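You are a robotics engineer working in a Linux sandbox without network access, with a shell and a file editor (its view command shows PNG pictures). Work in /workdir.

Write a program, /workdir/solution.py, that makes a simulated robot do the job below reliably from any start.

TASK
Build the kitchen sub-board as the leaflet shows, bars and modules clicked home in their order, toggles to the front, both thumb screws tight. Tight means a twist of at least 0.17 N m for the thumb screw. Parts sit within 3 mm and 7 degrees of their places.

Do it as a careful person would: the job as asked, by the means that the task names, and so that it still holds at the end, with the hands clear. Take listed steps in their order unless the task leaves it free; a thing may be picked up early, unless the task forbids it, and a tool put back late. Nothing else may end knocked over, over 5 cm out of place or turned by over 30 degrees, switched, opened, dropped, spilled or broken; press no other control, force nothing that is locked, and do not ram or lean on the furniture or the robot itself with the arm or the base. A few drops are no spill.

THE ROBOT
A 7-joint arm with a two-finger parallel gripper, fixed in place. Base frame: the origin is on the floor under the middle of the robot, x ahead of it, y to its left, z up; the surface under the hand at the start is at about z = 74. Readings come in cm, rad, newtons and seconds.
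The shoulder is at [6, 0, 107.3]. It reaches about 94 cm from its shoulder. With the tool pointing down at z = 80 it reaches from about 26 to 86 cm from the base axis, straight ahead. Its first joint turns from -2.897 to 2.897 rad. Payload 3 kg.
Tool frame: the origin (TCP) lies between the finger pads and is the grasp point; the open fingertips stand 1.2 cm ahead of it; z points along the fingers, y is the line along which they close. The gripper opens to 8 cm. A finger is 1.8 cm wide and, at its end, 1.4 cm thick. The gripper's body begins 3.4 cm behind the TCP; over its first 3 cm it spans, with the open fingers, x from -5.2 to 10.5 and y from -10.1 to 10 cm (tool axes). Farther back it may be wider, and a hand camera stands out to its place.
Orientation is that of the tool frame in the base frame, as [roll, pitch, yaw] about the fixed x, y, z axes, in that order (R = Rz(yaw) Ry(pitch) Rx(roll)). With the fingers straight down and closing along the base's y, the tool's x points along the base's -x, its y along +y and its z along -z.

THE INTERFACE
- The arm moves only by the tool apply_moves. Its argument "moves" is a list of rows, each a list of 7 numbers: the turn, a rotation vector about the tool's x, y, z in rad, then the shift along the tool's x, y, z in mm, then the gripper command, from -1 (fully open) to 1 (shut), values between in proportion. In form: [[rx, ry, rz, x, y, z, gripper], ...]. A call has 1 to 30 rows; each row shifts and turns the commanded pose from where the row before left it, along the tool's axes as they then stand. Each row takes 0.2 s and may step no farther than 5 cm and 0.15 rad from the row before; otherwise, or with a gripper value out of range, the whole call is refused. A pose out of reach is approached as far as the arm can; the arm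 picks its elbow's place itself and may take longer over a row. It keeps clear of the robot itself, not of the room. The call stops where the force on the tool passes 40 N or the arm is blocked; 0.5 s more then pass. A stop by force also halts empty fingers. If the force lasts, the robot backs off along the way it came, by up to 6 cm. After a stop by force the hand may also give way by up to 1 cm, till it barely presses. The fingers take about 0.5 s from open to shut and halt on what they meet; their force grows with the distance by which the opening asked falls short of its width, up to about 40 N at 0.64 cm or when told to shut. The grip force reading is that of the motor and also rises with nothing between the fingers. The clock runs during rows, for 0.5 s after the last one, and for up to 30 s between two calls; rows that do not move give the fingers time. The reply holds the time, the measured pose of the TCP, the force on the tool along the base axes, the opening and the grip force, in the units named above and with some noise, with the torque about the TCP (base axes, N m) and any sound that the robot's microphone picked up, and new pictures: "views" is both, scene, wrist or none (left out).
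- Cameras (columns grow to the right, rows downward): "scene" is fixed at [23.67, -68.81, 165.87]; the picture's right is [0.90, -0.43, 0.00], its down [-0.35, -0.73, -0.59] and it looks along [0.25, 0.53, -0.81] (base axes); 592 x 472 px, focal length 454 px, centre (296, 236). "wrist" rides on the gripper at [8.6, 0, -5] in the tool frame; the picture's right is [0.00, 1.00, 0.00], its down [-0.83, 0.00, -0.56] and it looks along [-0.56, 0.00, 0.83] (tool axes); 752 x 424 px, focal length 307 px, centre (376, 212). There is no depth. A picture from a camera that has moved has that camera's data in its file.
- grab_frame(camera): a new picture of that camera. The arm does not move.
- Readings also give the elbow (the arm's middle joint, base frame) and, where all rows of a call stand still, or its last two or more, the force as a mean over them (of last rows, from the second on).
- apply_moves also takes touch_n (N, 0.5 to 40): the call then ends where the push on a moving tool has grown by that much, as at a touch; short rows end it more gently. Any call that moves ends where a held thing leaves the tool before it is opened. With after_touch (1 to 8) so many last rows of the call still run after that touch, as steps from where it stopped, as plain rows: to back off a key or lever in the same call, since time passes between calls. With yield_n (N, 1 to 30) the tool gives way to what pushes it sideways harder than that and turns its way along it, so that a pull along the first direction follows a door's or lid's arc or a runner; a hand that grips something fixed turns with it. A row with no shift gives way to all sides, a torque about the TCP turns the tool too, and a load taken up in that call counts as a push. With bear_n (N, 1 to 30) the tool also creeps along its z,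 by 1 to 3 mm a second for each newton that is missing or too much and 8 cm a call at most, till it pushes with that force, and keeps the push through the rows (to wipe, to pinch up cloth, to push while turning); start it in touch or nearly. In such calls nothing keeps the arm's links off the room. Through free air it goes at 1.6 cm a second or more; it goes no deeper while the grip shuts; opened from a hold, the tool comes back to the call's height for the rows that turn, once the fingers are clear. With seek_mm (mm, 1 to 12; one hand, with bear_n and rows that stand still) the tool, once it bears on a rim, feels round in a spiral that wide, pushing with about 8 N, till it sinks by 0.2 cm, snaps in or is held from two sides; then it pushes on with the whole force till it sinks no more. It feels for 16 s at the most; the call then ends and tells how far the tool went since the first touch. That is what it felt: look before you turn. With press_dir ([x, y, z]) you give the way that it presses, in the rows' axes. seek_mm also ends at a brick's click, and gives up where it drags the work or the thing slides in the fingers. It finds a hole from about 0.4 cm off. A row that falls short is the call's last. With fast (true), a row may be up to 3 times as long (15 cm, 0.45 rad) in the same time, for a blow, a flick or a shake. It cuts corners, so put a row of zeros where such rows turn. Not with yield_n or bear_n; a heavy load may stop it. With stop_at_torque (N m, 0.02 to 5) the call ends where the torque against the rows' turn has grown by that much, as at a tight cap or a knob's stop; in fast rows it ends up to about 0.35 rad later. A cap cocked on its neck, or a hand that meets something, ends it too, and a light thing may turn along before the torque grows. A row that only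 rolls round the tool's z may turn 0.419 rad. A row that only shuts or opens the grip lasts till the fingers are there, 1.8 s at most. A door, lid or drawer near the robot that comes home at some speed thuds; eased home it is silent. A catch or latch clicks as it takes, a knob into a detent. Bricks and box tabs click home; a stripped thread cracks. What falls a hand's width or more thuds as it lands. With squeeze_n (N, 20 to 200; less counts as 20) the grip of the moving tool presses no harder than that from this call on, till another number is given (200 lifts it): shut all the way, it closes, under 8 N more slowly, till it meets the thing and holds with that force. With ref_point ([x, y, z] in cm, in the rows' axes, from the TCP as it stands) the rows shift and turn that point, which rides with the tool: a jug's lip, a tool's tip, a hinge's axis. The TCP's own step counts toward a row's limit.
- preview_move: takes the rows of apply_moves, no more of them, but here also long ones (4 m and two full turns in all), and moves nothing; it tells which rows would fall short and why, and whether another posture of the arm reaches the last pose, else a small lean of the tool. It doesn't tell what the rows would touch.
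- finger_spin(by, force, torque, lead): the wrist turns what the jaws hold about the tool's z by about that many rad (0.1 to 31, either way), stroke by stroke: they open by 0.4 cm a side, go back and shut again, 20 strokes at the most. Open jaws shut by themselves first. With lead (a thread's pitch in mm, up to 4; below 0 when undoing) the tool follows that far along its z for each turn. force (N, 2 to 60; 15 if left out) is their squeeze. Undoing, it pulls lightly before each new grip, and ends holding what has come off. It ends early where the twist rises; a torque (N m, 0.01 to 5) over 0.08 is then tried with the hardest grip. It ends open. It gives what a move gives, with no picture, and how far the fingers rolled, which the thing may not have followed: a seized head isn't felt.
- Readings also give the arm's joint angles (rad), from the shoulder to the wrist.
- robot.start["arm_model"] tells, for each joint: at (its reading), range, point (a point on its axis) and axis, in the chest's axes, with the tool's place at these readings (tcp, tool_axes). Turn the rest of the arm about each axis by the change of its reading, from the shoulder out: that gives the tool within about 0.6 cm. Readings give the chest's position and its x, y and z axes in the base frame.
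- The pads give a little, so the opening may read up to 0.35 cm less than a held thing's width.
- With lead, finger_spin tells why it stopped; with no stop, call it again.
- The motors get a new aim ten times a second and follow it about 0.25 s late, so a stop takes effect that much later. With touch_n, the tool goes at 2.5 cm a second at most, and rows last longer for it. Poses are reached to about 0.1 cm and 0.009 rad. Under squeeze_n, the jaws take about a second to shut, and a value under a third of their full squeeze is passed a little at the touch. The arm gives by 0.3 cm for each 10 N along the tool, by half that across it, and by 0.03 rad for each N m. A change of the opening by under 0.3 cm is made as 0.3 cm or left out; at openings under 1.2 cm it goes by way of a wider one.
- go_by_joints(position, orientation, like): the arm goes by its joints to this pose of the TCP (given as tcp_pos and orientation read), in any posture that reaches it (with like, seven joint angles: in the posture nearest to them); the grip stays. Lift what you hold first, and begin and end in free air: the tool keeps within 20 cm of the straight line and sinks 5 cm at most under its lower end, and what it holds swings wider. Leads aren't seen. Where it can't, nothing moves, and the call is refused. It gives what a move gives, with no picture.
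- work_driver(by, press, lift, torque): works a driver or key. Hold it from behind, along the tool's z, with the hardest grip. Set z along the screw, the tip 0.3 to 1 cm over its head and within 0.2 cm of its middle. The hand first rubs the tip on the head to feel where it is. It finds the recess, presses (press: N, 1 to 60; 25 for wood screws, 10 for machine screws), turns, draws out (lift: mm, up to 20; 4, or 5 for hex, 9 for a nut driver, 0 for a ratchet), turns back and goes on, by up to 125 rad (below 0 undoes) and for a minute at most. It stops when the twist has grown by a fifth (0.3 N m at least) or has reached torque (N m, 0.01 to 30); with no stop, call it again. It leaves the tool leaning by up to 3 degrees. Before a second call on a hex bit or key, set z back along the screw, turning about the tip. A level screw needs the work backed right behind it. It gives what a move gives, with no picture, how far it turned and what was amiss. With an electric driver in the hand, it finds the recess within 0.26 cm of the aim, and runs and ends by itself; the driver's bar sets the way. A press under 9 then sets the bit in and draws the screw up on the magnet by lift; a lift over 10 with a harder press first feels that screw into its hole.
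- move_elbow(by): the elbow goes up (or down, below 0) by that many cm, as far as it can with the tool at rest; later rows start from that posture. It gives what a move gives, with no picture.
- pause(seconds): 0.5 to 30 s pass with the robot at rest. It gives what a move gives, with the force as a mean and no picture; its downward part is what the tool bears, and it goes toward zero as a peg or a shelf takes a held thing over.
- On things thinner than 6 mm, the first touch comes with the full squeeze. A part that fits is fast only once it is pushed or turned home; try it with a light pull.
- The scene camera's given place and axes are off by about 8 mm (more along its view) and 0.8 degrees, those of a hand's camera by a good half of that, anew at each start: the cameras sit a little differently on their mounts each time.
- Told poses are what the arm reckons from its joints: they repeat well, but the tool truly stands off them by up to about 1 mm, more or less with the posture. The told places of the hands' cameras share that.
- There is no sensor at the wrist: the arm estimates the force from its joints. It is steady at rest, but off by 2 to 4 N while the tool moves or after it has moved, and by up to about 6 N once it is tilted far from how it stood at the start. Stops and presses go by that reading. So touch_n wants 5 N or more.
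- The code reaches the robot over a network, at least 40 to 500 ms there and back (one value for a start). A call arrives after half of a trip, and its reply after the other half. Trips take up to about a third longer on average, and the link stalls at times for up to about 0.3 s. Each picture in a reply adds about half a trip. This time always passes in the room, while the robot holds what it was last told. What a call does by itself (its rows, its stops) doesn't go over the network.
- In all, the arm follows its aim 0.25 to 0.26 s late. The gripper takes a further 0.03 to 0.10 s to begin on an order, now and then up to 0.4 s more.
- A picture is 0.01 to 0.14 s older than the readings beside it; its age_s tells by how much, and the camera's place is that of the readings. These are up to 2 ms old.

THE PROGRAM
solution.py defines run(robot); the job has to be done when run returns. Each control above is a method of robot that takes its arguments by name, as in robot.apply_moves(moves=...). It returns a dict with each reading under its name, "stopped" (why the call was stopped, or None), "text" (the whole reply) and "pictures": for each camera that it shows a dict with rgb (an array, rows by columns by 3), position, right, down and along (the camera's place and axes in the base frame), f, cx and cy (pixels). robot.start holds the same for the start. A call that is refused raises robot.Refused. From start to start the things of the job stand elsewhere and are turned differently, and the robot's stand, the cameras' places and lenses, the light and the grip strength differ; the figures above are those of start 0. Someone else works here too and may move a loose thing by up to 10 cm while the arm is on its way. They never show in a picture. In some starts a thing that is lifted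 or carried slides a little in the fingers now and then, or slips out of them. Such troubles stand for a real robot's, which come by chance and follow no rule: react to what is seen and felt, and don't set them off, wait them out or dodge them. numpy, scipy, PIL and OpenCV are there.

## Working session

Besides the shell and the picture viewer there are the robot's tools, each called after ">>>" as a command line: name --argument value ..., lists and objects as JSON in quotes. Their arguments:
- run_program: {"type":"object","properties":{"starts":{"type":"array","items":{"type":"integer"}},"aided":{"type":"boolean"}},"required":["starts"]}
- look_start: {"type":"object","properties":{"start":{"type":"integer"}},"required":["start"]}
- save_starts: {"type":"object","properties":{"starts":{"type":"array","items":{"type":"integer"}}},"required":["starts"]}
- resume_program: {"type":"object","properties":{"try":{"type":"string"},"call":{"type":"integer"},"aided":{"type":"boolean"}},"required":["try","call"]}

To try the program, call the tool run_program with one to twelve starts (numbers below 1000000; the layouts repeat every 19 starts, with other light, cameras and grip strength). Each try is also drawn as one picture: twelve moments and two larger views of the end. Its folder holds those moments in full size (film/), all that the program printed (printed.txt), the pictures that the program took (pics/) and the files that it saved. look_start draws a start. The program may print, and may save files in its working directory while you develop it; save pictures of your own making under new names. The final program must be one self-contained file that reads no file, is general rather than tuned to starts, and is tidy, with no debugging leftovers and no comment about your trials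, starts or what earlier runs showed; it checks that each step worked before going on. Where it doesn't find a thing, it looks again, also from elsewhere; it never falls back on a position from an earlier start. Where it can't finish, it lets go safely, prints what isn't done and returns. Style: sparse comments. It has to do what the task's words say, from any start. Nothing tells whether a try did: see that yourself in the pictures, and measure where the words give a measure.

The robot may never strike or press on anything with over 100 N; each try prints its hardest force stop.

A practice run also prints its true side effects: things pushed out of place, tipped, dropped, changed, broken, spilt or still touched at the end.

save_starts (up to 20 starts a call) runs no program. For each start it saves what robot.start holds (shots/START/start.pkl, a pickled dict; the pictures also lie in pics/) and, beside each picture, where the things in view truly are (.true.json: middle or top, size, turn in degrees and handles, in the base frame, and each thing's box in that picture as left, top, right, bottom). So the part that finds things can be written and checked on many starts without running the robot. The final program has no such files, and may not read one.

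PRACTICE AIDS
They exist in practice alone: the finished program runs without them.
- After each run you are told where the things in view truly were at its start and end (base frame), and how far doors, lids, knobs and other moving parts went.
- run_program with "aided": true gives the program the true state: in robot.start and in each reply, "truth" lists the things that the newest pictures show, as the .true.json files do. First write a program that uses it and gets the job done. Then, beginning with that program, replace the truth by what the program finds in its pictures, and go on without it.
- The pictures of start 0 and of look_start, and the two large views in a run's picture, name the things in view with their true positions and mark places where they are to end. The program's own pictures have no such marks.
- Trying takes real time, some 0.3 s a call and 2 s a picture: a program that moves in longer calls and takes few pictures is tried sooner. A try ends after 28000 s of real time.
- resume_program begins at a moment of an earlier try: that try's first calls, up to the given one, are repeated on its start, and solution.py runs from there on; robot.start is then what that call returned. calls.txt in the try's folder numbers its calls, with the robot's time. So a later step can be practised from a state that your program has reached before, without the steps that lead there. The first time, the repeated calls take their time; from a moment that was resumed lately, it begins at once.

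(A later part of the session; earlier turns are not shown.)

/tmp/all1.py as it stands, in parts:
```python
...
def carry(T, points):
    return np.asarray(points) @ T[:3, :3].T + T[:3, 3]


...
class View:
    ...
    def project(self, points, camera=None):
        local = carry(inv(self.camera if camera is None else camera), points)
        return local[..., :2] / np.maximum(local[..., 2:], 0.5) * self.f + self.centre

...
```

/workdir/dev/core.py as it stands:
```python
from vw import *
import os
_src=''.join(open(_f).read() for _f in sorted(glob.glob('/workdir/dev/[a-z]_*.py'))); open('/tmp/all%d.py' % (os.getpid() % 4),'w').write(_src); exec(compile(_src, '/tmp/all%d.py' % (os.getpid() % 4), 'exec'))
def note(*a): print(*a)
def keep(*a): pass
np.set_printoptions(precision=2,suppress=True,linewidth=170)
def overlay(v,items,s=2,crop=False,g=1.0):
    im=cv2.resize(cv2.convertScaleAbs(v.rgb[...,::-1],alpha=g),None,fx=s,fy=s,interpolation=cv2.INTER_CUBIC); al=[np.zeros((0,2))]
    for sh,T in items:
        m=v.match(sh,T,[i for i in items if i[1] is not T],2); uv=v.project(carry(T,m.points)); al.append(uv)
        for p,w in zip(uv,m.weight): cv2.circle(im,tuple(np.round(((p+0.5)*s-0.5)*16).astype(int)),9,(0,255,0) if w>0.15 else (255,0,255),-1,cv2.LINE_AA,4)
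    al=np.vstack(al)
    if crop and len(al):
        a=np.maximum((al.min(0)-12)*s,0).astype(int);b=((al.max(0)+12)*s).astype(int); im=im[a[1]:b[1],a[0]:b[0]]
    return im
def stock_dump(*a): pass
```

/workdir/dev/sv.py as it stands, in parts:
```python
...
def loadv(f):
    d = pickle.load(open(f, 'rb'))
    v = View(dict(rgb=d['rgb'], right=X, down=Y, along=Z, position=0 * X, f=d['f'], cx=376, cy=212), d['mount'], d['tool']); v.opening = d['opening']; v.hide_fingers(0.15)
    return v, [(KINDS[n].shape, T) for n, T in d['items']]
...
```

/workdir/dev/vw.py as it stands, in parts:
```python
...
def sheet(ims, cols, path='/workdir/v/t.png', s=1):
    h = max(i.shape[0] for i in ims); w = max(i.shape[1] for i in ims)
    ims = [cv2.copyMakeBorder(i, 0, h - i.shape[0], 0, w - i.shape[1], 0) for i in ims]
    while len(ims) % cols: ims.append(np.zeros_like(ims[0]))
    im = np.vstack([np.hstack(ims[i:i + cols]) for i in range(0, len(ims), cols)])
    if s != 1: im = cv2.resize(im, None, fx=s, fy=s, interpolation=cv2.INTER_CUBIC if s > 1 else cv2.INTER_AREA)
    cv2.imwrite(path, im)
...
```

>>> run_program --starts '[1,15,12,3]'

```text
start 1: the program ran to its end; ended at 1133 s after 475 calls; force stops 0; side effects: none; picture: runs/023_start1/film.png
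truly, at the start (base frame, cm): cable grommet middle [34.0, 24.4, 75.2], turned -37.0 degrees; cable grommet middle [47.7, 6.6, 75.2], turned 110.0 degrees; cable grommet middle [29.5, 27.2, 75.2], turned -1.0 degrees; cable grommet middle [61.0, -0.3, 75.2], turned -163.0 degrees; board cover middle [76.4, 17.0, 75.9], turned 50.0 degrees; ten amp breaker middle [38.0, 63.7, 77.7], turned -76.0 degrees; twenty amp breaker middle [26.3, 62.3, 77.7], turned -53.0 degrees; sixteen amp breaker middle [35.0, 68.9, 77.7], turned -52.0 degrees; thirty-two amp breaker middle [28.6, 75.9, 77.7], turned -64.0 degrees; blank module middle [18.1, 75.7, 77.3], turned -68.0 degrees; sixteen amp breaker middle [12.3, 80.0, 77.7], turned -37.0 degrees; twenty amp breaker middle [17.2, 47.0, 77.7], turned -40.0 degrees; main switch module middle [16.9, 54.1, 77.7], turned -44.0 degrees; safety switch module middle [13.8, 61.7, 75.8], turned -41.0 degrees; surge arrester carrier middle [-3.4, 64.3, 74.9], turned 124.0 degrees; surge cartridge middle [27.8, 34.3, 74.9], turned 45.0 degrees
truly, at the end (base frame, cm): cable grommet middle [43.2, 51.0, 76.9], turned -45.0 degrees; cable grommet middle [51.0, 43.3, 76.9], turned -45.0 degrees; board cover middle [76.4, 17.0, 75.9], turned 50.0 degrees; ten amp breaker middle [38.0, 63.7, 77.7], turned -76.0 degrees; twenty amp breaker middle [26.3, 62.3, 77.7], turned -53.0 degrees; sixteen amp breaker middle [35.0, 68.9, 77.7], turned -52.0 degrees; thirty-two amp breaker middle [28.6, 75.9, 77.7], turned -64.0 degrees; blank module middle [18.1, 75.7, 77.3], turned -68.0 degrees; sixteen amp breaker middle [12.3, 80.0, 77.7], turned -37.0 degrees; twenty amp breaker middle [17.2, 47.0, 77.7], turned -40.0 degrees; main switch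 module middle [35.0, 47.7, 79.6], turned -45.0 degrees; safety switch module middle [37.5, 45.2, 79.6], turned -45.0 degrees; surge arrester carrier middle [-3.4, 64.3, 74.9], turned 124.0 degrees; neutral bar middle [41.6, 49.4, 76.8], turned 135.0 degrees; earth bar middle [49.2, 41.8, 76.8], turned 135.0 degrees; thumb screw middle [3.0, 54.5, 76.1], turned -140.0 degrees
 0.25]
440   relook 0.71/0.77 [ 0.14  0.01 -0.  ] 0.04
440   facing 0.21 [ 0.77  0.64 -0.   -0.64  0.77  0.  ]
440 == surge carrier aside [ 1.01 -3.18  4.66] 1.81 [30.] [-3.4  64.34 74.87] t=1034 q3 -0.10 elbow 132
443   elbow [ 1.46  1.01  0.62  1.18 -0.66  1.65 -3.29] [ 1.68  0.92  0.24  1.2  -0.37  1.56 -3.42] [4.59, 30.71, 118.51] [0.69, 29.5, 120.2] 1.30 [0.06 0.   0.27]
444   relook 0.50/0.77 [ 0.45  0.01 -0.  ] 0.04
447   relook 0.28/0.77 [-0.37  0.28  0.37] 0.01
447 TROUBLE the surge carrier is not where it was [-7.35 64.17 75.87] t=1056
451   elbow [ 2.17  0.41 -0.43  1.85  0.22  0.93  1.06] [ 2.17  0.41 -0.43  1.86  0.22  0.93  1.05] [-2.09, 18.0, 133.3] [-2.09, 18.0, 133.3] 0.90 [-0.05  0.02  0.32]
452   elbow [ 2.17  0.41 -0.43  1.86  0.22  0.93  1.05] [ 2.17  0.41 -0.43  1.86  0.22  0.93  1.05] [-2.09, 18.0, 133.3] [-2.09, 18.0, 133.3] 0.80 [-0.05  0.02  0.32]
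454   elbow [ 2.17  0.41 -0.43  1.86  0.22  0.93  1.05] [ 2.17  0.41 -0.43  1.86  0.22  0.93  1.05] [-2.09, 18.0, 133.3] [-2.09, 18.0, 133.3] 1.00 [-0.05  0.02  0.31]
462 doubt surge carrier 0.78 inf
462 add surge carrier 0.78 [-3.42 64.34 74.87] [1. 0. 0.]
465   relook 0.68/0.78 [ 0.01  0.15 -0.  ] 0.03
465   facing 0.17 [ 0.77  0.63 -0.   -0.63  0.77  0.  ]
468   relook 0.68/0.78 [ 0.22 -0.3  -0.  ] 0.23
468   facing 0.54 [ 0.78  0.63 -0.   -0.63  0.78 -0.  ]
468 == surge carrier aside [ 1.01 -3.18  4.66] 1.81 [30.] [-3.39 64.33 74.87] t=1118 q3 0.33 elbow 128
470   elbow [ 1.55  0.95  0.45  1.19 -0.53  1.59 -3.34] [ 1.68  0.92  0.24  1.2  -0.38  1.55 -3.41] [3.0, 30.12, 119.49] [0.71, 29.5, 120.2] 1.10 [-0.04  0.08  0.38]
471   relook 0.46/0.78 [ 0.57 -0.06  0.  ] 0.41
475   relook 0.30/0.78 [-0.31  0.18  0.29] 0.04
475 TROUBLE the surge carrier is not where it was [-7.4  64.16 75.96] t=1133
Traceback (most recent call last):
  File "solution.py", line 1872, in run
    try: main(ROBOT)
         ~~~~^^^^^^^
  File "solution.py", line 1878, in main
    job.complete(kind, place)
    ~~~~~~~~~~~~^^^^^^^^^^^^^
  File "solution.py", line 1819, in complete
    if self.advance(kind, place):
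       ~~~~~~~~~~~~^^^^^^^^^^^^^
  File "solution.py", line 1792, in advance
    self.take(move)
    ~~~~~~~~~^^^^^^
  File "solution.py", line 1572, in take
    self.relook(thing, views, 0.1)
    ~~~~~~~~~~~^^^^^^^^^^^^^^^^^^^
  File "solution.py", line 1519, in relook
    raise Trouble('the %s is not where it was' % thing.kind.name)
<run_path>.Trouble: the surge carrier is not where it was
475 real 500s

start 15: the program ran to its end; ended at 1891 s after 797 calls; force stops 0; side effects: none; picture: runs/023_start15/film.png
truly, at the start (base frame, cm): cable grommet middle [42.3, 25.0, 75.2], turned -97.0 degrees; cable grommet middle [51.0, 15.5, 75.2], turned -108.0 degrees; cable grommet middle [60.6, 5.9, 75.2], turned 12.0 degrees; cable grommet middle [67.6, 1.9, 75.2], turned -55.0 degrees; board cover middle [76.9, 16.3, 75.9], turned 128.0 degrees; ten amp breaker middle [53.6, 58.8, 77.7], turned -25.0 degrees; twenty amp breaker middle [30.2, 53.6, 77.7], turned -51.0 degrees; sixteen amp breaker middle [49.0, 65.2, 77.7], turned -55.0 degrees; thirty-two amp breaker middle [43.3, 65.3, 77.7], turned -46.0 degrees; blank module middle [20.9, 73.5, 74.9], turned 71.0 degrees; sixteen amp breaker middle [35.1, 64.2, 77.7], turned -60.0 degrees; twenty amp breaker middle [38.9, 54.5, 77.7], turned -43.0 degrees; main switch module middle [28.6, 39.5, 77.7], turned -48.0 degrees; safety switch module middle [24.8, 57.2, 77.7], turned -38.0 degrees; surge arrester carrier middle [15.6, 61.4, 74.9], turned -135.0 degrees; surge cartridge middle [28.8, 67.2, 74.9], turned -44.0 degrees
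truly, at the end (base frame, cm): cable grommet middle [50.1, 28.2, 76.9], turned -45.0 degrees; board cover middle [51.9, 37.9, 80.1], turned 135.0 degrees; ten amp breaker middle [57.7, 32.1, 79.6], turned -45.0 degrees; twenty amp breaker middle [55.1, 34.7, 79.6], turned -45.0 degrees; sixteen amp breaker middle [53.9, 35.9, 79.6], turned -45.0 degrees; thirty-two amp breaker middle [51.3, 38.5, 79.6], turned -45.0 degrees; blank module middle [59.0, 30.8, 79.2], turned -45.0 degrees; sixteen amp breaker middle [56.4, 33.4, 79.6], turned -45.0 degrees; twenty amp breaker middle [52.6, 37.2, 79.6], turned -45.0 degrees; main switch module middle [45.6, 44.2, 79.6], turned -45.0 degrees; safety switch module middle [48.1, 41.7, 79.6], turned -45.0 degrees; surge arrester carrier middle [50.1, 39.8, 78.1], turned -45.0 degrees; surge cartridge middle [50.1, 39.7, 80.7], turned -45.0 degrees; thumb screw middle [39.1, 41.9, 80.8], turned 179.0 degrees; thumb screw middle [64.8, 33.7, 80.8], turned 117.0 degrees; leaflet middle [75.2, 63.3, 87.3], turned -41.0 degrees
uch 
703   after 0.57 [ 0.05 -0.32  0.25] clicked False
703 == thumb screw final [0.24 0.   3.08] 2.44 [0.] [13.04 49.78 76.12] t=1373 q3 -0.23 elbow 134
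706   relook 0.70/0.61 [ 0.28 -0.36 -0.  ] 0.00
709   relook 0.67/0.61 [ 0.13 -0.05  0.32] 0.00
711   width 2.39 25.30 off [-0.26  0.09 -0.29] [0.21 0.12 0.04]
715   in hand 0.47 0.47 [0.16 0.09 0.2 ] [-0.01  0.59 -0.  ]
719   in hand 0.49 0.49 [-0.05  0.08  0.07] [-0.01 -0.16 -0.  ]
719   case 0.75 [-0.74 -0.35  0.23]
723   over [-0.33  0.23 15.45] F [ 1.41 -2.26  0.4 ] 
724   touch [-0.26  0.58  9.36] F [ 1.7  -1.98  2.2 ] 6: the force on the tool changed by as much a
725   seek [1.3  0.15 5.16] F [ 1.06 -2.19  2.3 ] 2: it sank and bears again, or is held from t
732   spin 19.55 [ 1.44 -0.5  -1.44] 
733   spin 15.71 [ 1.14  0.1  -3.04] 
734   spin 3.21 [ 1.14 -0.2  -3.14] the twist at the wrist rose to the torque asked for
735   check 0.04 the twist at the wrist rose to the torque asked for
737   after 0.63 [1.13 0.06 0.5 ] clicked False
737 == thumb screw aside [ 0.7   0.   -0.45] 0.40 [60.] [22.56 48.77 75.3 ] t=1603 q3 0.04 elbow 135
739   relook 0.58/0.54 [-0.43  0.34  0.  ] 0.00
742   relook 0.51/0.54 [-0.05  0.07  0.1 ] 0.00
743   width 0.28 42.30 off [ 0.34  0.46 -0.02] [-0.12  0.18  0.32]
747   in hand 0.00 0.00 [-0. -0. -0.] [-0. -0.  0.]
750   down [ 0.14 -0.02  0.35] [-1.  -1.4  0.3] True [21.94 54.45 75.22]
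754   elbow [ 0.62  0.41  0.69  2.34  0.85  0.12 -1.58] [ 0.87  0.36  0.45  2.31  1.08  0.2  -1.74] [17.99, 15.12, 133.68] [15.03, 16.21, 134.19] 1.30 [0.04 0.04 0.06]
765 add thumb screw 0.57 [21.44 55.61 75.22] [1. 0. 0.]
765 == thumb screw final [1.08 0.   2.94] 2.44 [55.] [21.44 55.61 75.22] t=1668 q3 0.18 elbow 136
767   relook 0.63/0.57 [-0.05 -0.16  0.  ] 0.08
770   relook 0.63/0.57 [0.06 0.15 0.31] 0.13
771   width 2.37 24.70 off [ 0.46 -0.49 -0.06] [ 0.04 -0.   -0.  ]
775   in hand 0.57 0.57 [ 0.03 -0.   -0.16] [ 0.    0.09 -0.  ]
779   in hand 0.60 0.60 [ 0.12  0.02 -0.09] [ 0.   -0.02 -0.  ]
779   case 0.90 [0.11 0.02 0.12]
784   over [ 0.35 -0.03 15.54] F [ 0.85 -2.96 -1.69] 
785   touch [0.97 1.19 5.26] F [ 1.28 -2.68 -0.6 ] 9: the force on the tool changed by as much a
791   spin 19.72 [ 1.55 -0.   -3.  ] 
792   spin 15.71 [ 1.55 -0.9  -5.5 ] 
793   spin 3.40 [ 1.65 -0.6  -5.8 ] the twist at the wrist rose to the torque asked for
794   check 0.04 the twist at the wrist rose to the torque asked for
796   after 0.67 [0.96 0.04 0.5 ] clicked False
797 DONE t=1891
797 real 850s

start 12: the program ran to its end; ended at 2465 s after 1201 calls; force stops 1, the hardest at 40 N; side effects: none; picture: runs/023_start12/film.png
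truly, at the start (base frame, cm): cable grommet middle [57.6, 16.7, 75.2], turned -167.0 degrees; cable grommet middle [60.0, 24.3, 75.2], turned -37.0 degrees; cable grommet middle [65.6, 16.6, 75.2], turned -2.0 degrees; cable grommet middle [78.5, 13.9, 75.2], turned -2.0 degrees; board cover middle [84.5, 38.9, 75.9], turned -59.0 degrees; ten amp breaker middle [40.2, 66.2, 77.7], turned -55.0 degrees; twenty amp breaker middle [36.1, 71.9, 77.7], turned -55.0 degrees; sixteen amp breaker middle [36.4, 78.6, 77.7], turned -45.0 degrees; thirty-two amp breaker middle [32.0, 81.4, 77.7], turned -38.0 degrees; blank module middle [25.6, 80.8, 77.3], turned -46.0 degrees; sixteen amp breaker middle [21.7, 83.5, 77.7], turned -58.0 degrees; twenty amp breaker middle [32.1, 42.4, 77.7], turned -17.0 degrees; main switch module middle [26.6, 47.3, 77.7], turned -39.0 degrees; safety switch module middle [18.5, 72.0, 77.7], turned -6.0 degrees; surge arrester carrier middle [7.6, 83.3, 74.9], turned 18.0 degrees; surge cartridge middle [18.5, 52.5, 74.9], turned 72.0 degrees
truly, at the end (base frame, cm): cable grommet middle [46.6, 38.8, 76.9], turned -45.0 degrees; cable grommet middle [38.8, 46.6, 76.9], turned -45.0 degrees; cable grommet middle [50.4, 58.1, 76.9], turned -45.0 degrees; cable grommet middle [58.1, 50.3, 76.9], turned 135.0 degrees; board cover middle [84.5, 38.9, 75.9], turned -59.0 degrees; ten amp breaker middle [54.2, 42.7, 79.6], turned -44.0 degrees; twenty amp breaker middle [51.6, 45.3, 79.6], turned -45.0 degrees; sixteen amp breaker middle [50.3, 46.5, 79.6], turned -45.0 degrees; thirty-two amp breaker middle [47.8, 49.1, 79.6], turned -45.0 degrees; blank module middle [14.6, 65.7, 77.3], turned -180.0 degrees; sixteen amp breaker middle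 [52.9, 44.0, 79.6], turned -45.0 degrees; twenty amp breaker middle [49.1, 47.8, 79.6], turned -45.0 degrees; main switch module middle [42.1, 54.8, 79.6], turned -45.0 degrees; safety switch module middle [44.6, 52.3, 79.6], turned -45.0 degrees; surge arrester carrier middle [46.5, 50.3, 78.1], turned -45.0 degrees; surge cartridge middle [46.6, 50.3, 80.7], turned 135.0 degrees
 ]
1105   down [ 0.14 -0.43  3.25] [0.6 0.  0.1] True [14.64 66.29 74.  ]
1107 == blank module aside [0.   0.   3.55] 1.74 [0.] [14.64 66.29 77.3 ] t=2302 q3 -0.07 elbow 126
1110   relook 0.75/0.74 [0.02 0.81 0.  ] 0.83
1114   relook 0.71/0.74 [ 0.06 -0.4   0.89] 0.56
1115   width 1.74 19.80 off [ 0.15  0.21 -1.54] [ 0.03 -0.11 -0.54]
1119   in hand 0.33 0.46 [-3.31  0.01  5.31] [0.02 2.06 0.01]
1125   down [ 0.48  0.19 -2.8 ] [ 0.3 -1.4 -0.2] False [14.64 66.29 74.  ]
1127 == blank module aside [0.   0.   3.55] 1.74 [0.] [14.64 66.29 77.3 ] t=2336 q3 -0.07 elbow 126
1130   relook 0.85/0.74 [ 1.16 -5.63  0.  ] 0.11
1134   relook 0.79/0.74 [ 0.01 -0.32  0.66] 0.25
1135   width 1.74 24.20 off [ 0.31 -0.18 -1.11] [ 0.09 -0.11 -0.55]
1139   in hand 0.25 0.45 [-3.88 -0.17  5.55] [ 0.02  2.38 -0.06]
1144   down [-0.34  1.04 -2.84] [-0.1 -1.1 -1.7] False [14.64 66.29 74.  ]
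1146 == blank module aside [0.   0.   3.55] 1.74 [0.] [14.64 66.29 77.3 ] t=2369 q3 -0.06 elbow 126
1149   relook 0.79/0.74 [ 0.43 -4.46  0.  ] 0.63
1153   relook 0.78/0.74 [ 0.04 -0.28  0.84] 0.05
1154   width 1.74 20.80 off [-0.4   0.13 -1.29] [ 0.09 -0.06 -0.12]
1158   in hand 0.36 0.43 [-3.66  0.02  5.22] [0.02 2.   0.01]
1162   down [ 0.27 -0.11 -2.75] [1.8 0.1 0.6] False [14.64 66.29 74.  ]
1164 == blank module aside [0.   0.   3.55] 1.74 [0.] [14.64 66.29 77.3 ] t=2400 q3 -0.07 elbow 126
1167   relook 0.87/0.74 [ 1.2 -5.7  0. ] 1.03
1171   relook 0.81/0.74 [ 0.02 -0.33  0.65] 0.14
1172   width 1.74 21.00 off [-0.    0.27 -1.2 ] [-0.09 -0.11 -0.33]
1176   in hand 0.31 0.40 [-4.11 -0.07  5.32] [ 0.03  2.39 -0.02]
1181   down [-0.03  0.28 -3.2 ] [1.3 0.5 0.1] False [14.64 66.29 74.  ]
1183 == blank module aside [0.   0.   3.55] 1.74 [0.] [14.64 66.29 77.3 ] t=2433 q3 -0.08 elbow 126
1186   relook 0.84/0.74 [ 0.72 -5.55  0.  ] 0.42
1190   relook 0.68/0.74 [ 0.04 -0.09  0.57] 0.37
1191   width 1.74 21.30 off [-0.3   0.23 -0.32] [-0.03 -0.11 -0.48]
1195   in hand 0.22 0.38 [-5.55 -0.04  4.96] [ 0.01  0.02 -0.02]
1199   down [-0.07 -0.2  -2.99] [ 1.2 -0.5 -1.7] False [14.64 66.29 74.  ]
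Traceback (most recent call last):
  File "solution.py", line 1872, in run
    try: main(ROBOT)
         ~~~~^^^^^^^
  File "solution.py", line 1878, in main
    job.complete(kind, place)
    ~~~~~~~~~~~~^^^^^^^^^^^^^
  File "solution.py", line 1826, in complete
    raise Trouble('the %s could not be brought upright' % kind.name)
<run_path>.Trouble: the blank module could not be brought upright
1201 real 1119s

start 3: the program ran to its end; ended at 1070 s after 435 calls; force stops 0; side effects: none; picture: runs/023_start3/film.png
truly, at the start (base frame, cm): cable grommet middle [37.7, 13.0, 75.2], turned 134.0 degrees; cable grommet middle [63.0, 3.3, 75.2], turned -180.0 degrees; cable grommet middle [67.9, -7.2, 75.2], turned -23.0 degrees; cable grommet middle [50.7, 0.5, 75.2], turned 40.0 degrees; board cover middle [79.3, 19.9, 75.9], turned -39.0 degrees; ten amp breaker middle [36.1, 55.9, 77.7], turned -52.0 degrees; twenty amp breaker middle [27.7, 55.2, 77.7], turned -50.0 degrees; sixteen amp breaker middle [28.1, 61.6, 77.7], turned -51.0 degrees; thirty-two amp breaker middle [19.1, 66.3, 77.7], turned -24.0 degrees; blank module middle [30.8, 76.5, 74.9], turned 79.0 degrees; sixteen amp breaker middle [17.1, 77.5, 77.7], turned -40.0 degrees; twenty amp breaker middle [22.3, 42.8, 77.7], turned -48.0 degrees; main switch module middle [19.8, 48.8, 77.7], turned -54.0 degrees; safety switch module middle [11.0, 55.9, 75.8], turned 86.0 degrees; surge arrester carrier middle [3.4, 68.9, 74.9], turned 2.0 degrees; surge cartridge middle [11.9, 41.3, 74.9], turned -29.0 degrees
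truly, at the end (base frame, cm): cable grommet middle [31.7, 32.5, 76.9], turned -45.0 degrees; cable grommet middle [43.4, 43.8, 78.4], turned -43.0 degrees; cable grommet middle [51.0, 36.2, 76.9], turned -44.0 degrees; cable grommet middle [39.5, 24.7, 76.9], turned -45.0 degrees; board cover middle [79.3, 19.9, 75.9], turned -39.0 degrees; ten amp breaker middle [36.1, 55.9, 77.7], turned -52.0 degrees; twenty amp breaker middle [27.7, 55.2, 77.7], turned -50.0 degrees; sixteen amp breaker middle [28.1, 61.6, 77.7], turned -51.0 degrees; thirty-two amp breaker middle [19.1, 66.3, 77.7], turned -24.0 degrees; blank module middle [30.8, 76.5, 74.9], turned 79.0 degrees; sixteen amp breaker middle [17.1, 77.5, 77.7], turned -40.0 degrees; twenty amp breaker middle [22.3, 42.8, 77.7], turned -48.0 degrees; main switch module middle [19.8, 48.8, 77.7], turned -54.0 degrees; safety switch module middle [11.0, 55.9, 75.8], turned 86.0 degrees; surge arrester carrier middle [3.4, 68.9, 74.9], turned 2.0 degrees; surge cartridge middle [11.9, 41.3, 74.9], turned -29.0 degrees
 1.13 -1.08] [ 0.53 -0.16  0.45  2.15  0.09  1.13 -1.08] [6.22, 4.21, 139.71] [6.22, 4.21, 139.71] 1.40 [-0.11  0.05  0.01]
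328   elbow [ 0.88  0.36  0.63  1.61 -0.27  1.34 -0.44] [ 0.87  0.36  0.63  1.61 -0.26  1.34 -0.45] [13.3, 16.39, 134.6] [13.3, 16.39, 134.6] 1.20 [-0.16 -0.04 -0.02]
329   elbow [ 0.87  0.36  0.63  1.61 -0.26  1.34 -0.45] [ 0.87  0.36  0.63  1.61 -0.26  1.34 -0.45] [13.3, 16.39, 134.6] [13.3, 16.39, 134.6] 1.10 [-0.16 -0.04 -0.02]
331   elbow [ 0.87  0.36  0.63  1.61 -0.26  1.34 -0.44] [ 0.87  0.36  0.63  1.61 -0.26  1.34 -0.44] [13.3, 16.39, 134.6] [13.3, 16.39, 134.6] 1.40 [-0.16 -0.04 -0.02]
333   elbow [ 1.07  0.63  0.47  1.24 -0.05  1.59  0.72] [1.32 0.58 0.1  1.24 0.14 1.59 0.61] [14.4, 23.29, 128.58] [11.12, 23.7, 129.2] 1.50 [-0.19 -0.08 -0.04]
344   elbow [ 0.93 -0.1  -0.57  2.12  0.03  1.18  0.79] [ 0.93 -0.1  -0.57  2.12  0.03  1.18  0.79] [11.81, 0.29, 139.4] [11.81, 0.29, 139.4] 1.10 [0.02 0.17 0.08]
345   elbow [ 0.93 -0.1  -0.57  2.12  0.03  1.18  0.79] [ 0.93 -0.1  -0.57  2.12  0.03  1.18  0.79] [11.81, 0.29, 139.4] [11.81, 0.29, 139.4] 1.20 [0.02 0.17 0.08]
347   elbow [ 0.93 -0.1  -0.57  2.12  0.03  1.18  0.79] [ 0.93 -0.1  -0.57  2.12  0.03  1.18  0.79] [11.81, 0.29, 139.4] [11.81, 0.29, 139.4] 1.40 [0.02 0.17 0.08]
350 TROUBLE the neutral bar is not in sight [ 21.81  54.1  107.81] t=850
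391 TROUBLE the neutral bar is not in sight [ 21.83  54.18 107.77] t=958
417   elbow [ 0.96  0.34  0.53  1.61 -0.22  1.33 -0.47] [ 0.96  0.34  0.53  1.61 -0.23  1.33 -0.46] [12.5, 16.5, 134.71] [12.39, 16.51, 134.8] 1.20 [-0.25 -0.06  0.03]
418   elbow [ 0.96  0.34  0.53  1.61 -0.23  1.33 -0.46] [ 0.96  0.34  0.53  1.61 -0.23  1.33 -0.46] [12.39, 16.51, 134.8] [12.39, 16.51, 134.8] 1.10 [-0.25 -0.06  0.03]
420   elbow [ 0.96  0.34  0.53  1.61 -0.23  1.33 -0.46] [ 0.96  0.34  0.53  1.61 -0.23  1.33 -0.46] [12.39, 16.51, 134.8] [12.39, 16.51, 134.8] 1.50 [-0.25 -0.06  0.03]
435 TROUBLE the neutral bar is not in sight [ 21.87  54.11 107.75] t=1069
Traceback (most recent call last):
  File "solution.py", line 1872, in run
    try: main(ROBOT)
         ~~~~^^^^^^^
  File "solution.py", line 1878, in main
    job.complete(kind, place)
    ~~~~~~~~~~~~^^^^^^^^^^^^^
  File "solution.py", line 1819, in complete
    if self.advance(kind, place):
       ~~~~~~~~~~~~^^^^^^^^^^^^^
  File "solution.py", line 1778, in advance
    raise Trouble('the %s is not in sight' % kind.name)
<run_path>.Trouble: the neutral bar is not in sight
435 real 482s
```

```bash
cd /workdir; grep -E "TROUBLE|DONE|real|Error|Trace|add|doubt|heard t" runs/023*/printed.txt | cut -c1-150
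```

```text
runs/023_start1/printed.txt:269 heard thud
runs/023_start1/printed.txt:269 TROUBLE it slipped out of the fingers [ 8.7  71.01 90.93] t=566
runs/023_start1/printed.txt:281 add safety switch 0.75 [ 5.82 72.24 77.68] [ 0. -0.  1.]
runs/023_start1/printed.txt:314 TROUBLE the surge carrier is not where it was [-7.33 64.18 76.03] t=668
runs/023_start1/printed.txt:327 doubt surge carrier 0.80 inf
runs/023_start1/printed.txt:327 add surge carrier 0.80 [-3.4  64.34 74.87] [1. 0. 0.]
runs/023_start1/printed.txt:340 TROUBLE the surge carrier is not where it was [-7.33 64.14 75.96] t=745
runs/023_start1/printed.txt:355 doubt surge carrier 0.79 inf
runs/023_start1/printed.txt:355 add surge carrier 0.79 [-3.4  64.33 74.87] [1. 0. 0.]
runs/023_start1/printed.txt:368 TROUBLE the surge carrier is not where it was [-7.37 64.17 75.9 ] t=822
runs/023_start1/printed.txt:381 doubt surge carrier 0.81 inf
runs/023_start1/printed.txt:381 add surge carrier 0.81 [-3.41 64.33 74.87] [1. 0. 0.]
runs/023_start1/printed.txt:394 TROUBLE the surge carrier is not where it was [-7.3  64.21 75.95] t=899
runs/023_start1/printed.txt:409 doubt surge carrier 0.81 inf
runs/023_start1/printed.txt:409 add surge carrier 0.81 [-3.39 64.32 74.87] [ 1.  0. -0.]
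runs/023_start1/printed.txt:421 TROUBLE the surge carrier is not where it was [-7.46 64.18 75.96] t=976
runs/023_start1/printed.txt:436 doubt thumb screw 0.48 0.65
runs/023_start1/printed.txt:436 doubt surge carrier 0.77 inf
runs/023_start1/printed.txt:436 add surge carrier 0.77 [-3.41 64.33 74.87] [ 1. -0.  0.]
runs/023_start1/printed.txt:436 add thumb screw 0.48 [ 3.03 54.49 76.1 ] [ 0. -0.  1.]
runs/023_start1/printed.txt:447 TROUBLE the surge carrier is not where it was [-7.35 64.17 75.87] t=1056
runs/023_start1/printed.txt:462 doubt surge carrier 0.78 inf
runs/023_start1/printed.txt:462 add surge carrier 0.78 [-3.42 64.34 74.87] [1. 0. 0.]
runs/023_start1/printed.txt:475 TROUBLE the surge carrier is not where it was [-7.4  64.16 75.96] t=1133
runs/023_start1/printed.txt:Traceback (most recent call last):
runs/023_start1/printed.txt:475 real 500s
runs/023_start12/printed.txt:53 heard thud
runs/023_start12/printed.txt:53 TROUBLE it slipped out of the fingers [58.56 26.69 87.79] t=152
runs/023_start12/printed.txt:64 add grommet 0.51 [59.38 25.7  75.24] [0. 0. 1.]
runs/023_start12/printed.txt:180 TROUBLE the grommet does not go in [57.28 51.18 80.84] t=443
runs/023_start12/printed.txt:202 doubt grommet 0.12 0.36
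runs/023_start12/printed.txt:202 add grommet 0.55 [69.33 13.03 75.23] [0. 0. 1.]
runs/023_start12/printed.txt:309 TROUBLE the arm fell short [54.04 50.93 86.48] t=744
runs/023_start12/printed.txt:458 TROUBLE it slipped out of the fingers [14.86 68.33 86.5 ] t=1042
runs/023_start12/printed.txt:469 add surge carrier 0.64 [12.36 66.45 74.87] [ 1. -0. -0.]
runs/023_start12/printed.txt:527 TROUBLE the 20 A breaker has been moved [18.22 51.37 85.48] t=1206
runs/023_start12/printed.txt:756 TROUBLE the 16 A breaker is not where it was [13.4  64.49 85.55] t=1666
runs/023_start12/printed.txt:768 doubt 16 A breaker 0.24 inf
runs/023_start12/printed.txt:768 add 16 A breaker 0.64 [13.06 63.86 77.69] [-0.  0.  1.]
runs/023_start12/printed.txt:Traceback (most recent call last):
runs/023_start12/printed.txt:1201 real 1119s
runs/023_start15/printed.txt:110 TROUBLE it slipped out of the fingers [61.44  6.08 77.95] t=251
runs/023_start15/printed.txt:121 add grommet 0.61 [60.53  5.84 75.23] [0. 0. 1.]
runs/023_start15/printed.txt:372 heard thud
runs/023_start15/printed.txt:372 TROUBLE it slipped out of the fingers [14.71 64.99 88.13] t=779
runs/023_start15/printed.txt:384 doubt thumb screw 0.00 0.65
runs/023_start15/printed.txt:384 add surge cartridge 0.71 [20.53 57.22 74.84] [ 1.  0. -0.]
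runs/023_start15/printed.txt:384 add thumb screw 0.54 [22.56 48.77 75.3 ] [ 0. -0. -1.]
runs/023_start15/printed.txt:561 TROUBLE it slipped out of the fingers [35.47 63.7  89.75] t=1109
runs/023_start15/printed.txt:572 add 16 A breaker 0.74 [38.1  63.91 77.68] [0. 0. 1.]
runs/023_start15/printed.txt:765 add thumb screw 0.57 [21.44 55.61 75.22] [1. 0. 0.]
runs/023_start15/printed.txt:797 DONE t=1891
runs/023_start15/printed.txt:797 real 850s
runs/023_start3/printed.txt:154 heard thud, thud
runs/023_start3/printed.txt:154 TROUBLE it slipped out of the fingers [45.14 36.75 87.74] t=384
runs/023_start3/printed.txt:205 TROUBLE the neutral bar is not in sight [ 21.72  54.15 107.85] t=498
runs/023_start3/printed.txt:252 TROUBLE the neutral bar is not in sight [ 21.78  54.07 107.8 ] t=613
runs/023_start3/printed.txt:299 TROUBLE the neutral bar is not in sight [ 21.77  54.01 107.83] t=729
runs/023_start3/printed.txt:350 TROUBLE the neutral bar is not in sight [ 21.81  54.1  107.81] t=850
runs/023_start3/printed.txt:391 TROUBLE the neutral bar is not in sight [ 21.83  54.18 107.77] t=958
runs/023_start3/printed.txt:435 TROUBLE the neutral bar is not in sight [ 21.87  54.11 107.75] t=1069
runs/023_start3/printed.txt:Traceback (most recent call last):
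runs/023_start3/printed.txt:435 real 482s
```

```bash
cd /workdir; F='s/: the force on the tool.*//; s/: it sank.*/ sank/'; echo START3; grep -v elbow\ \\[ runs/023_start3/printed.txt | sed "$F" | cut -c1-120 | grep -E "after|press|==|TROUB" | head -22; echo START12; grep -v elbow\ \\[ runs/023_start12/printed.txt | sed "$F" | cut -c1-120 | awk '($1>=140 && $1<=200) || ($1>=290 && $1<=312) || ($1>=745 && $1<=756)'; grep -E "facing|== (blank|cover)" runs/023_start12/printed.txt | cut -c1-120 | tail -n 32 | head -12
```

```text
START3
47 == grommet final [0.   0.   1.66] 0.98 [0.03] [37.48 12.99 75.17] t=111 q3 -0.38 elbow 139
65   press [0.09 0.53 0.11] F [ 3.67 -2.84 13.6 ] 
69   after 0.64 [ 0.05 -0.27  0.43] clicked False
69 == grommet final [0.   0.   1.66] 0.98 [0.03] [50.49  0.52 75.17] t=194 q3 -0.34 elbow 138
91   press [-0.06  0.03 -0.53] F [-0.99 -3.26 15.6 ] 
95   after 0.69 [ 0.4  -0.11 -0.79] clicked False
95 == grommet final [0.   0.   1.66] 0.98 [0.03] [62.83  3.39 75.16] t=251 q3 -0.86 elbow 138
119   press [-0.11  0.61 12.86] F [-0.   -5.81 14.5 ] 
123   after 0.35 [-0.04 -0.11  0.33] clicked False
123 == grommet final [0.   0.   1.66] 0.98 [0.03] [67.72 -7.04 75.16] t=312 q3 0.23 elbow 133
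140   press [-0.07  0.29 -0.9 ] F [ 0.28 -7.79 15.9 ] 
144   after 0.70 [ 0.29 -0.18 -0.08] clicked False
144 == neutral bar final [2.68 0.   3.14] 0.82 [0.03] [43.32  6.09 75.11] t=362 q3 0.32 elbow 133
154 TROUBLE it slipped out of the fingers [45.14 36.75 87.74] t=384
205 TROUBLE the neutral bar is not in sight [ 21.72  54.15 107.85] t=498
252 TROUBLE the neutral bar is not in sight [ 21.78  54.07 107.8 ] t=613
299 TROUBLE the neutral bar is not in sight [ 21.77  54.01 107.83] t=729
350 TROUBLE the neutral bar is not in sight [ 21.81  54.1  107.81] t=850
391 TROUBLE the neutral bar is not in sight [ 21.83  54.18 107.77] t=958
435 TROUBLE the neutral bar is not in sight [ 21.87  54.11 107.75] t=1069
START12
140   after 0.56 [ 0.18 -0.46 -0.06] clicked False
140 == grommet final [0.   0.   1.66] 0.98 [0.05] [78.55 13.78 75.3 ] t=349 q3 0.21 elbow 122
143   relook 0.66/0.36 [-0.28  0.57 -0.  ] 2.02
146   relook 0.58/0.36 [-0.85  0.34 -0.29] 0.58
149   width 0.96 24.80 off [ 0.32  0.02 -0.54] [-0.14  0.14 -0.13]
154   in hand 0.10 0.21 [-5.81 -0.29  4.91] [ 0.04 10.11 -0.03]
157   in hand 0.38 0.38 [ 0.01 -0.24 -0.08] [ 0.01  0.35 -0.02]
157   case 0.61 [-0.49 -1.5  -0.27]
162   over [ 0.68  0.2  29.01] F [ 0.64  0.92 -0.2 ] 
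163   touch [ 0.41  0.76 18.81] F [1.2  0.36 1.6 ] 11
164   seek [-0.01  0.2  18.57] F [0.21 1.77 0.6 ] 2 sank
166   in hand 0.38 0.38 [-0.04 -0.32 -0.01] [ 0.03 -0.03 -0.04]
166   case 0.63 [0.01 0.13 0.03]
170   over [ 0.25 -0.07 28.86] F [0.49 0.35 0.  ] 
171   touch [ 0.26  0.77 18.76] F [0.49 0.07 1.3 ] 12
172   seek [-0.19  0.22 18.29] F [ 0.14 -0.28  1.1 ] 2 sank
174   in hand 0.31 0.38 [-5.24 -0.1   0.01] [ -0.02 -11.68  -0.01]
174   case 0.63 [-0.14 -0.01 -0.07]
177   over [ 0.27 -0.24 28.71] F [0.07 0.21 0.2 ] 
178   touch [ 0.18 -0.   16.44] F [0.64 0.07 1.4 ] 13
179   seek [-1.12  0.06 16.35] F [-0.28 -0.14  1.5 ] 2 sank
180 TROUBLE the grommet does not go in [57.28 51.18 80.84] t=443
183   in hand 0.31 0.31 [-0.04  0.02 -0.03] [-0.02  0.23 -0.  ]
186   down [ 0.27 -0.52 -3.12] [ 1.2  0.  -0.4] False [70.54 13.58 74.  ]
292   tip 27 [-0.51 -3.77 -8.03] [ 0.  -1.7 26.2]
293   tip 30 [-0.51 -5.89 -7.83] [ 2.1 -0.5 30.9]
296   after 0.23 [ 0.4   0.6  -0.68] clicked False
296 == earth bar final [-2.68  0.    3.14] 0.82 [0.05] [49.7  27.03 75.26] t=715 q3 0.38 elbow 124
300   relook 0.47/0.42 [ 0.62  0.32 -0.  ] 0.08
304   relook 0.43/0.42 [-0.33  0.44 -0.23] 0.06
305   width 0.78 29.90 off [-0.26  0.02 -0.08] [-0.29 -0.1  -0.01]
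309 TROUBLE the arm fell short [54.04 50.93 86.48] t=744
312   in hand 0.34 0.34 [-0.44 -0.06 -0.11] [ 0.01 -0.12 -0.  ]
746   in hand 0.16 0.27 [-5.31  0.08  4.91] [-0.01  3.01  0.02]
750   down [ 0.22 -0.18  0.67] [ 1.1 -0.7 -0.3] True [12.94 64.6  74.  ]
752 == 16 A breaker final [0.51 0.   5.78] 4.48 [0.] [12.94 64.6  77.69] t=1656 q3 -0.00 elbow 128
756   relook 0.23/0.58 [0.68 0.32 0.  ] 0.37
756 TROUBLE the 16 A breaker is not where it was [13.4  64.49 85.55] t=1666
424   facing -0.00 [-0.4   0.91  0.    0.91  0.4   0.  ]
427   facing 0.33 [ 0.41 -0.91 -0.    0.91  0.41  0.  ]
471   facing 0.10 [-0.8 -0.6  0.   0.6 -0.8  0. ]
475   facing 0.22 [-0.8 -0.6  0.   0.6 -0.8  0. ]
519   facing 0.15 [-0.95  0.31  0.   -0.31 -0.95 -0.  ]
523   facing 0.49 [-0.95  0.31  0.   -0.31 -0.95 -0.  ]
820   facing 0.27 [ 0.72  0.69  0.    0.   -0.    1.  ]
820 == blank module aside [ 0.   -0.45  4.11] 1.74 [15.03] [25.66 80.73 77.43] t=1795 q3 -0.33 elbow 117
841 == blank module aside [0.   0.   3.55] 1.74 [0.] [14.65 69.69 77.3 ] t=1842 q3 -0.16 elbow 118
859 == blank module aside [0.   0.   3.55] 1.74 [0.] [14.65 69.69 77.3 ] t=1874 q3 -0.15 elbow 123
877 == blank module aside [0.   0.   3.55] 1.74 [0.] [14.65 69.69 77.3 ] t=1907 q3 -0.14 elbow 123
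897 == blank module aside [0.   0.   3.55] 1.74 [0.] [14.65 69.69 77.3 ] t=1940 q3 -0.12 elbow 124
```

```bash
cd /workdir/dev; export OMP_NUM_THREADS=1 OPENBLAS_NUM_THREADS=1; cat > sv2.py <<'E'
from sv import *
# usage: half scale run/pattern ...
h, s = int(sys.argv[1]), float(sys.argv[2]); ims = []
for a in sys.argv[3:]:
    r, p = a.split('/'); raw = p.endswith('!'); p = p.rstrip('!')
    for f in sorted(glob.glob('/workdir/runs/%s/v*%s*.pkl' % (r.replace(':', '_start'), p)))[:6]:
        v, items = loadv(f); im = overlay(v, [] if raw else items[:1], s, g=1.3)
        u = np.clip(v.project(carry(items[0][1], items[0][0].middle)), (h, min(h, 212)), (752 - h, 424 - min(h, 212)))
        ims.append(lab(im[int((u[1] - min(h, 212)) * s):int((u[1] + min(h, 212)) * s), int((u[0] - h) * s):int((u[0] + h) * s)], r + ' ' + os.path.basename(f)[1:-4]))
sheet(ims, min(len(ims), max(1, int(1400 / (2 * h * s)))))
E
python sv2.py 150 1.15 023:1/0314_lost 023:12/0527_neigh 023:12/0756_lost 023:12/1195_hand 023:12/017*hand '023:3/01[0-4]*after'
```

```text
(no output)
```

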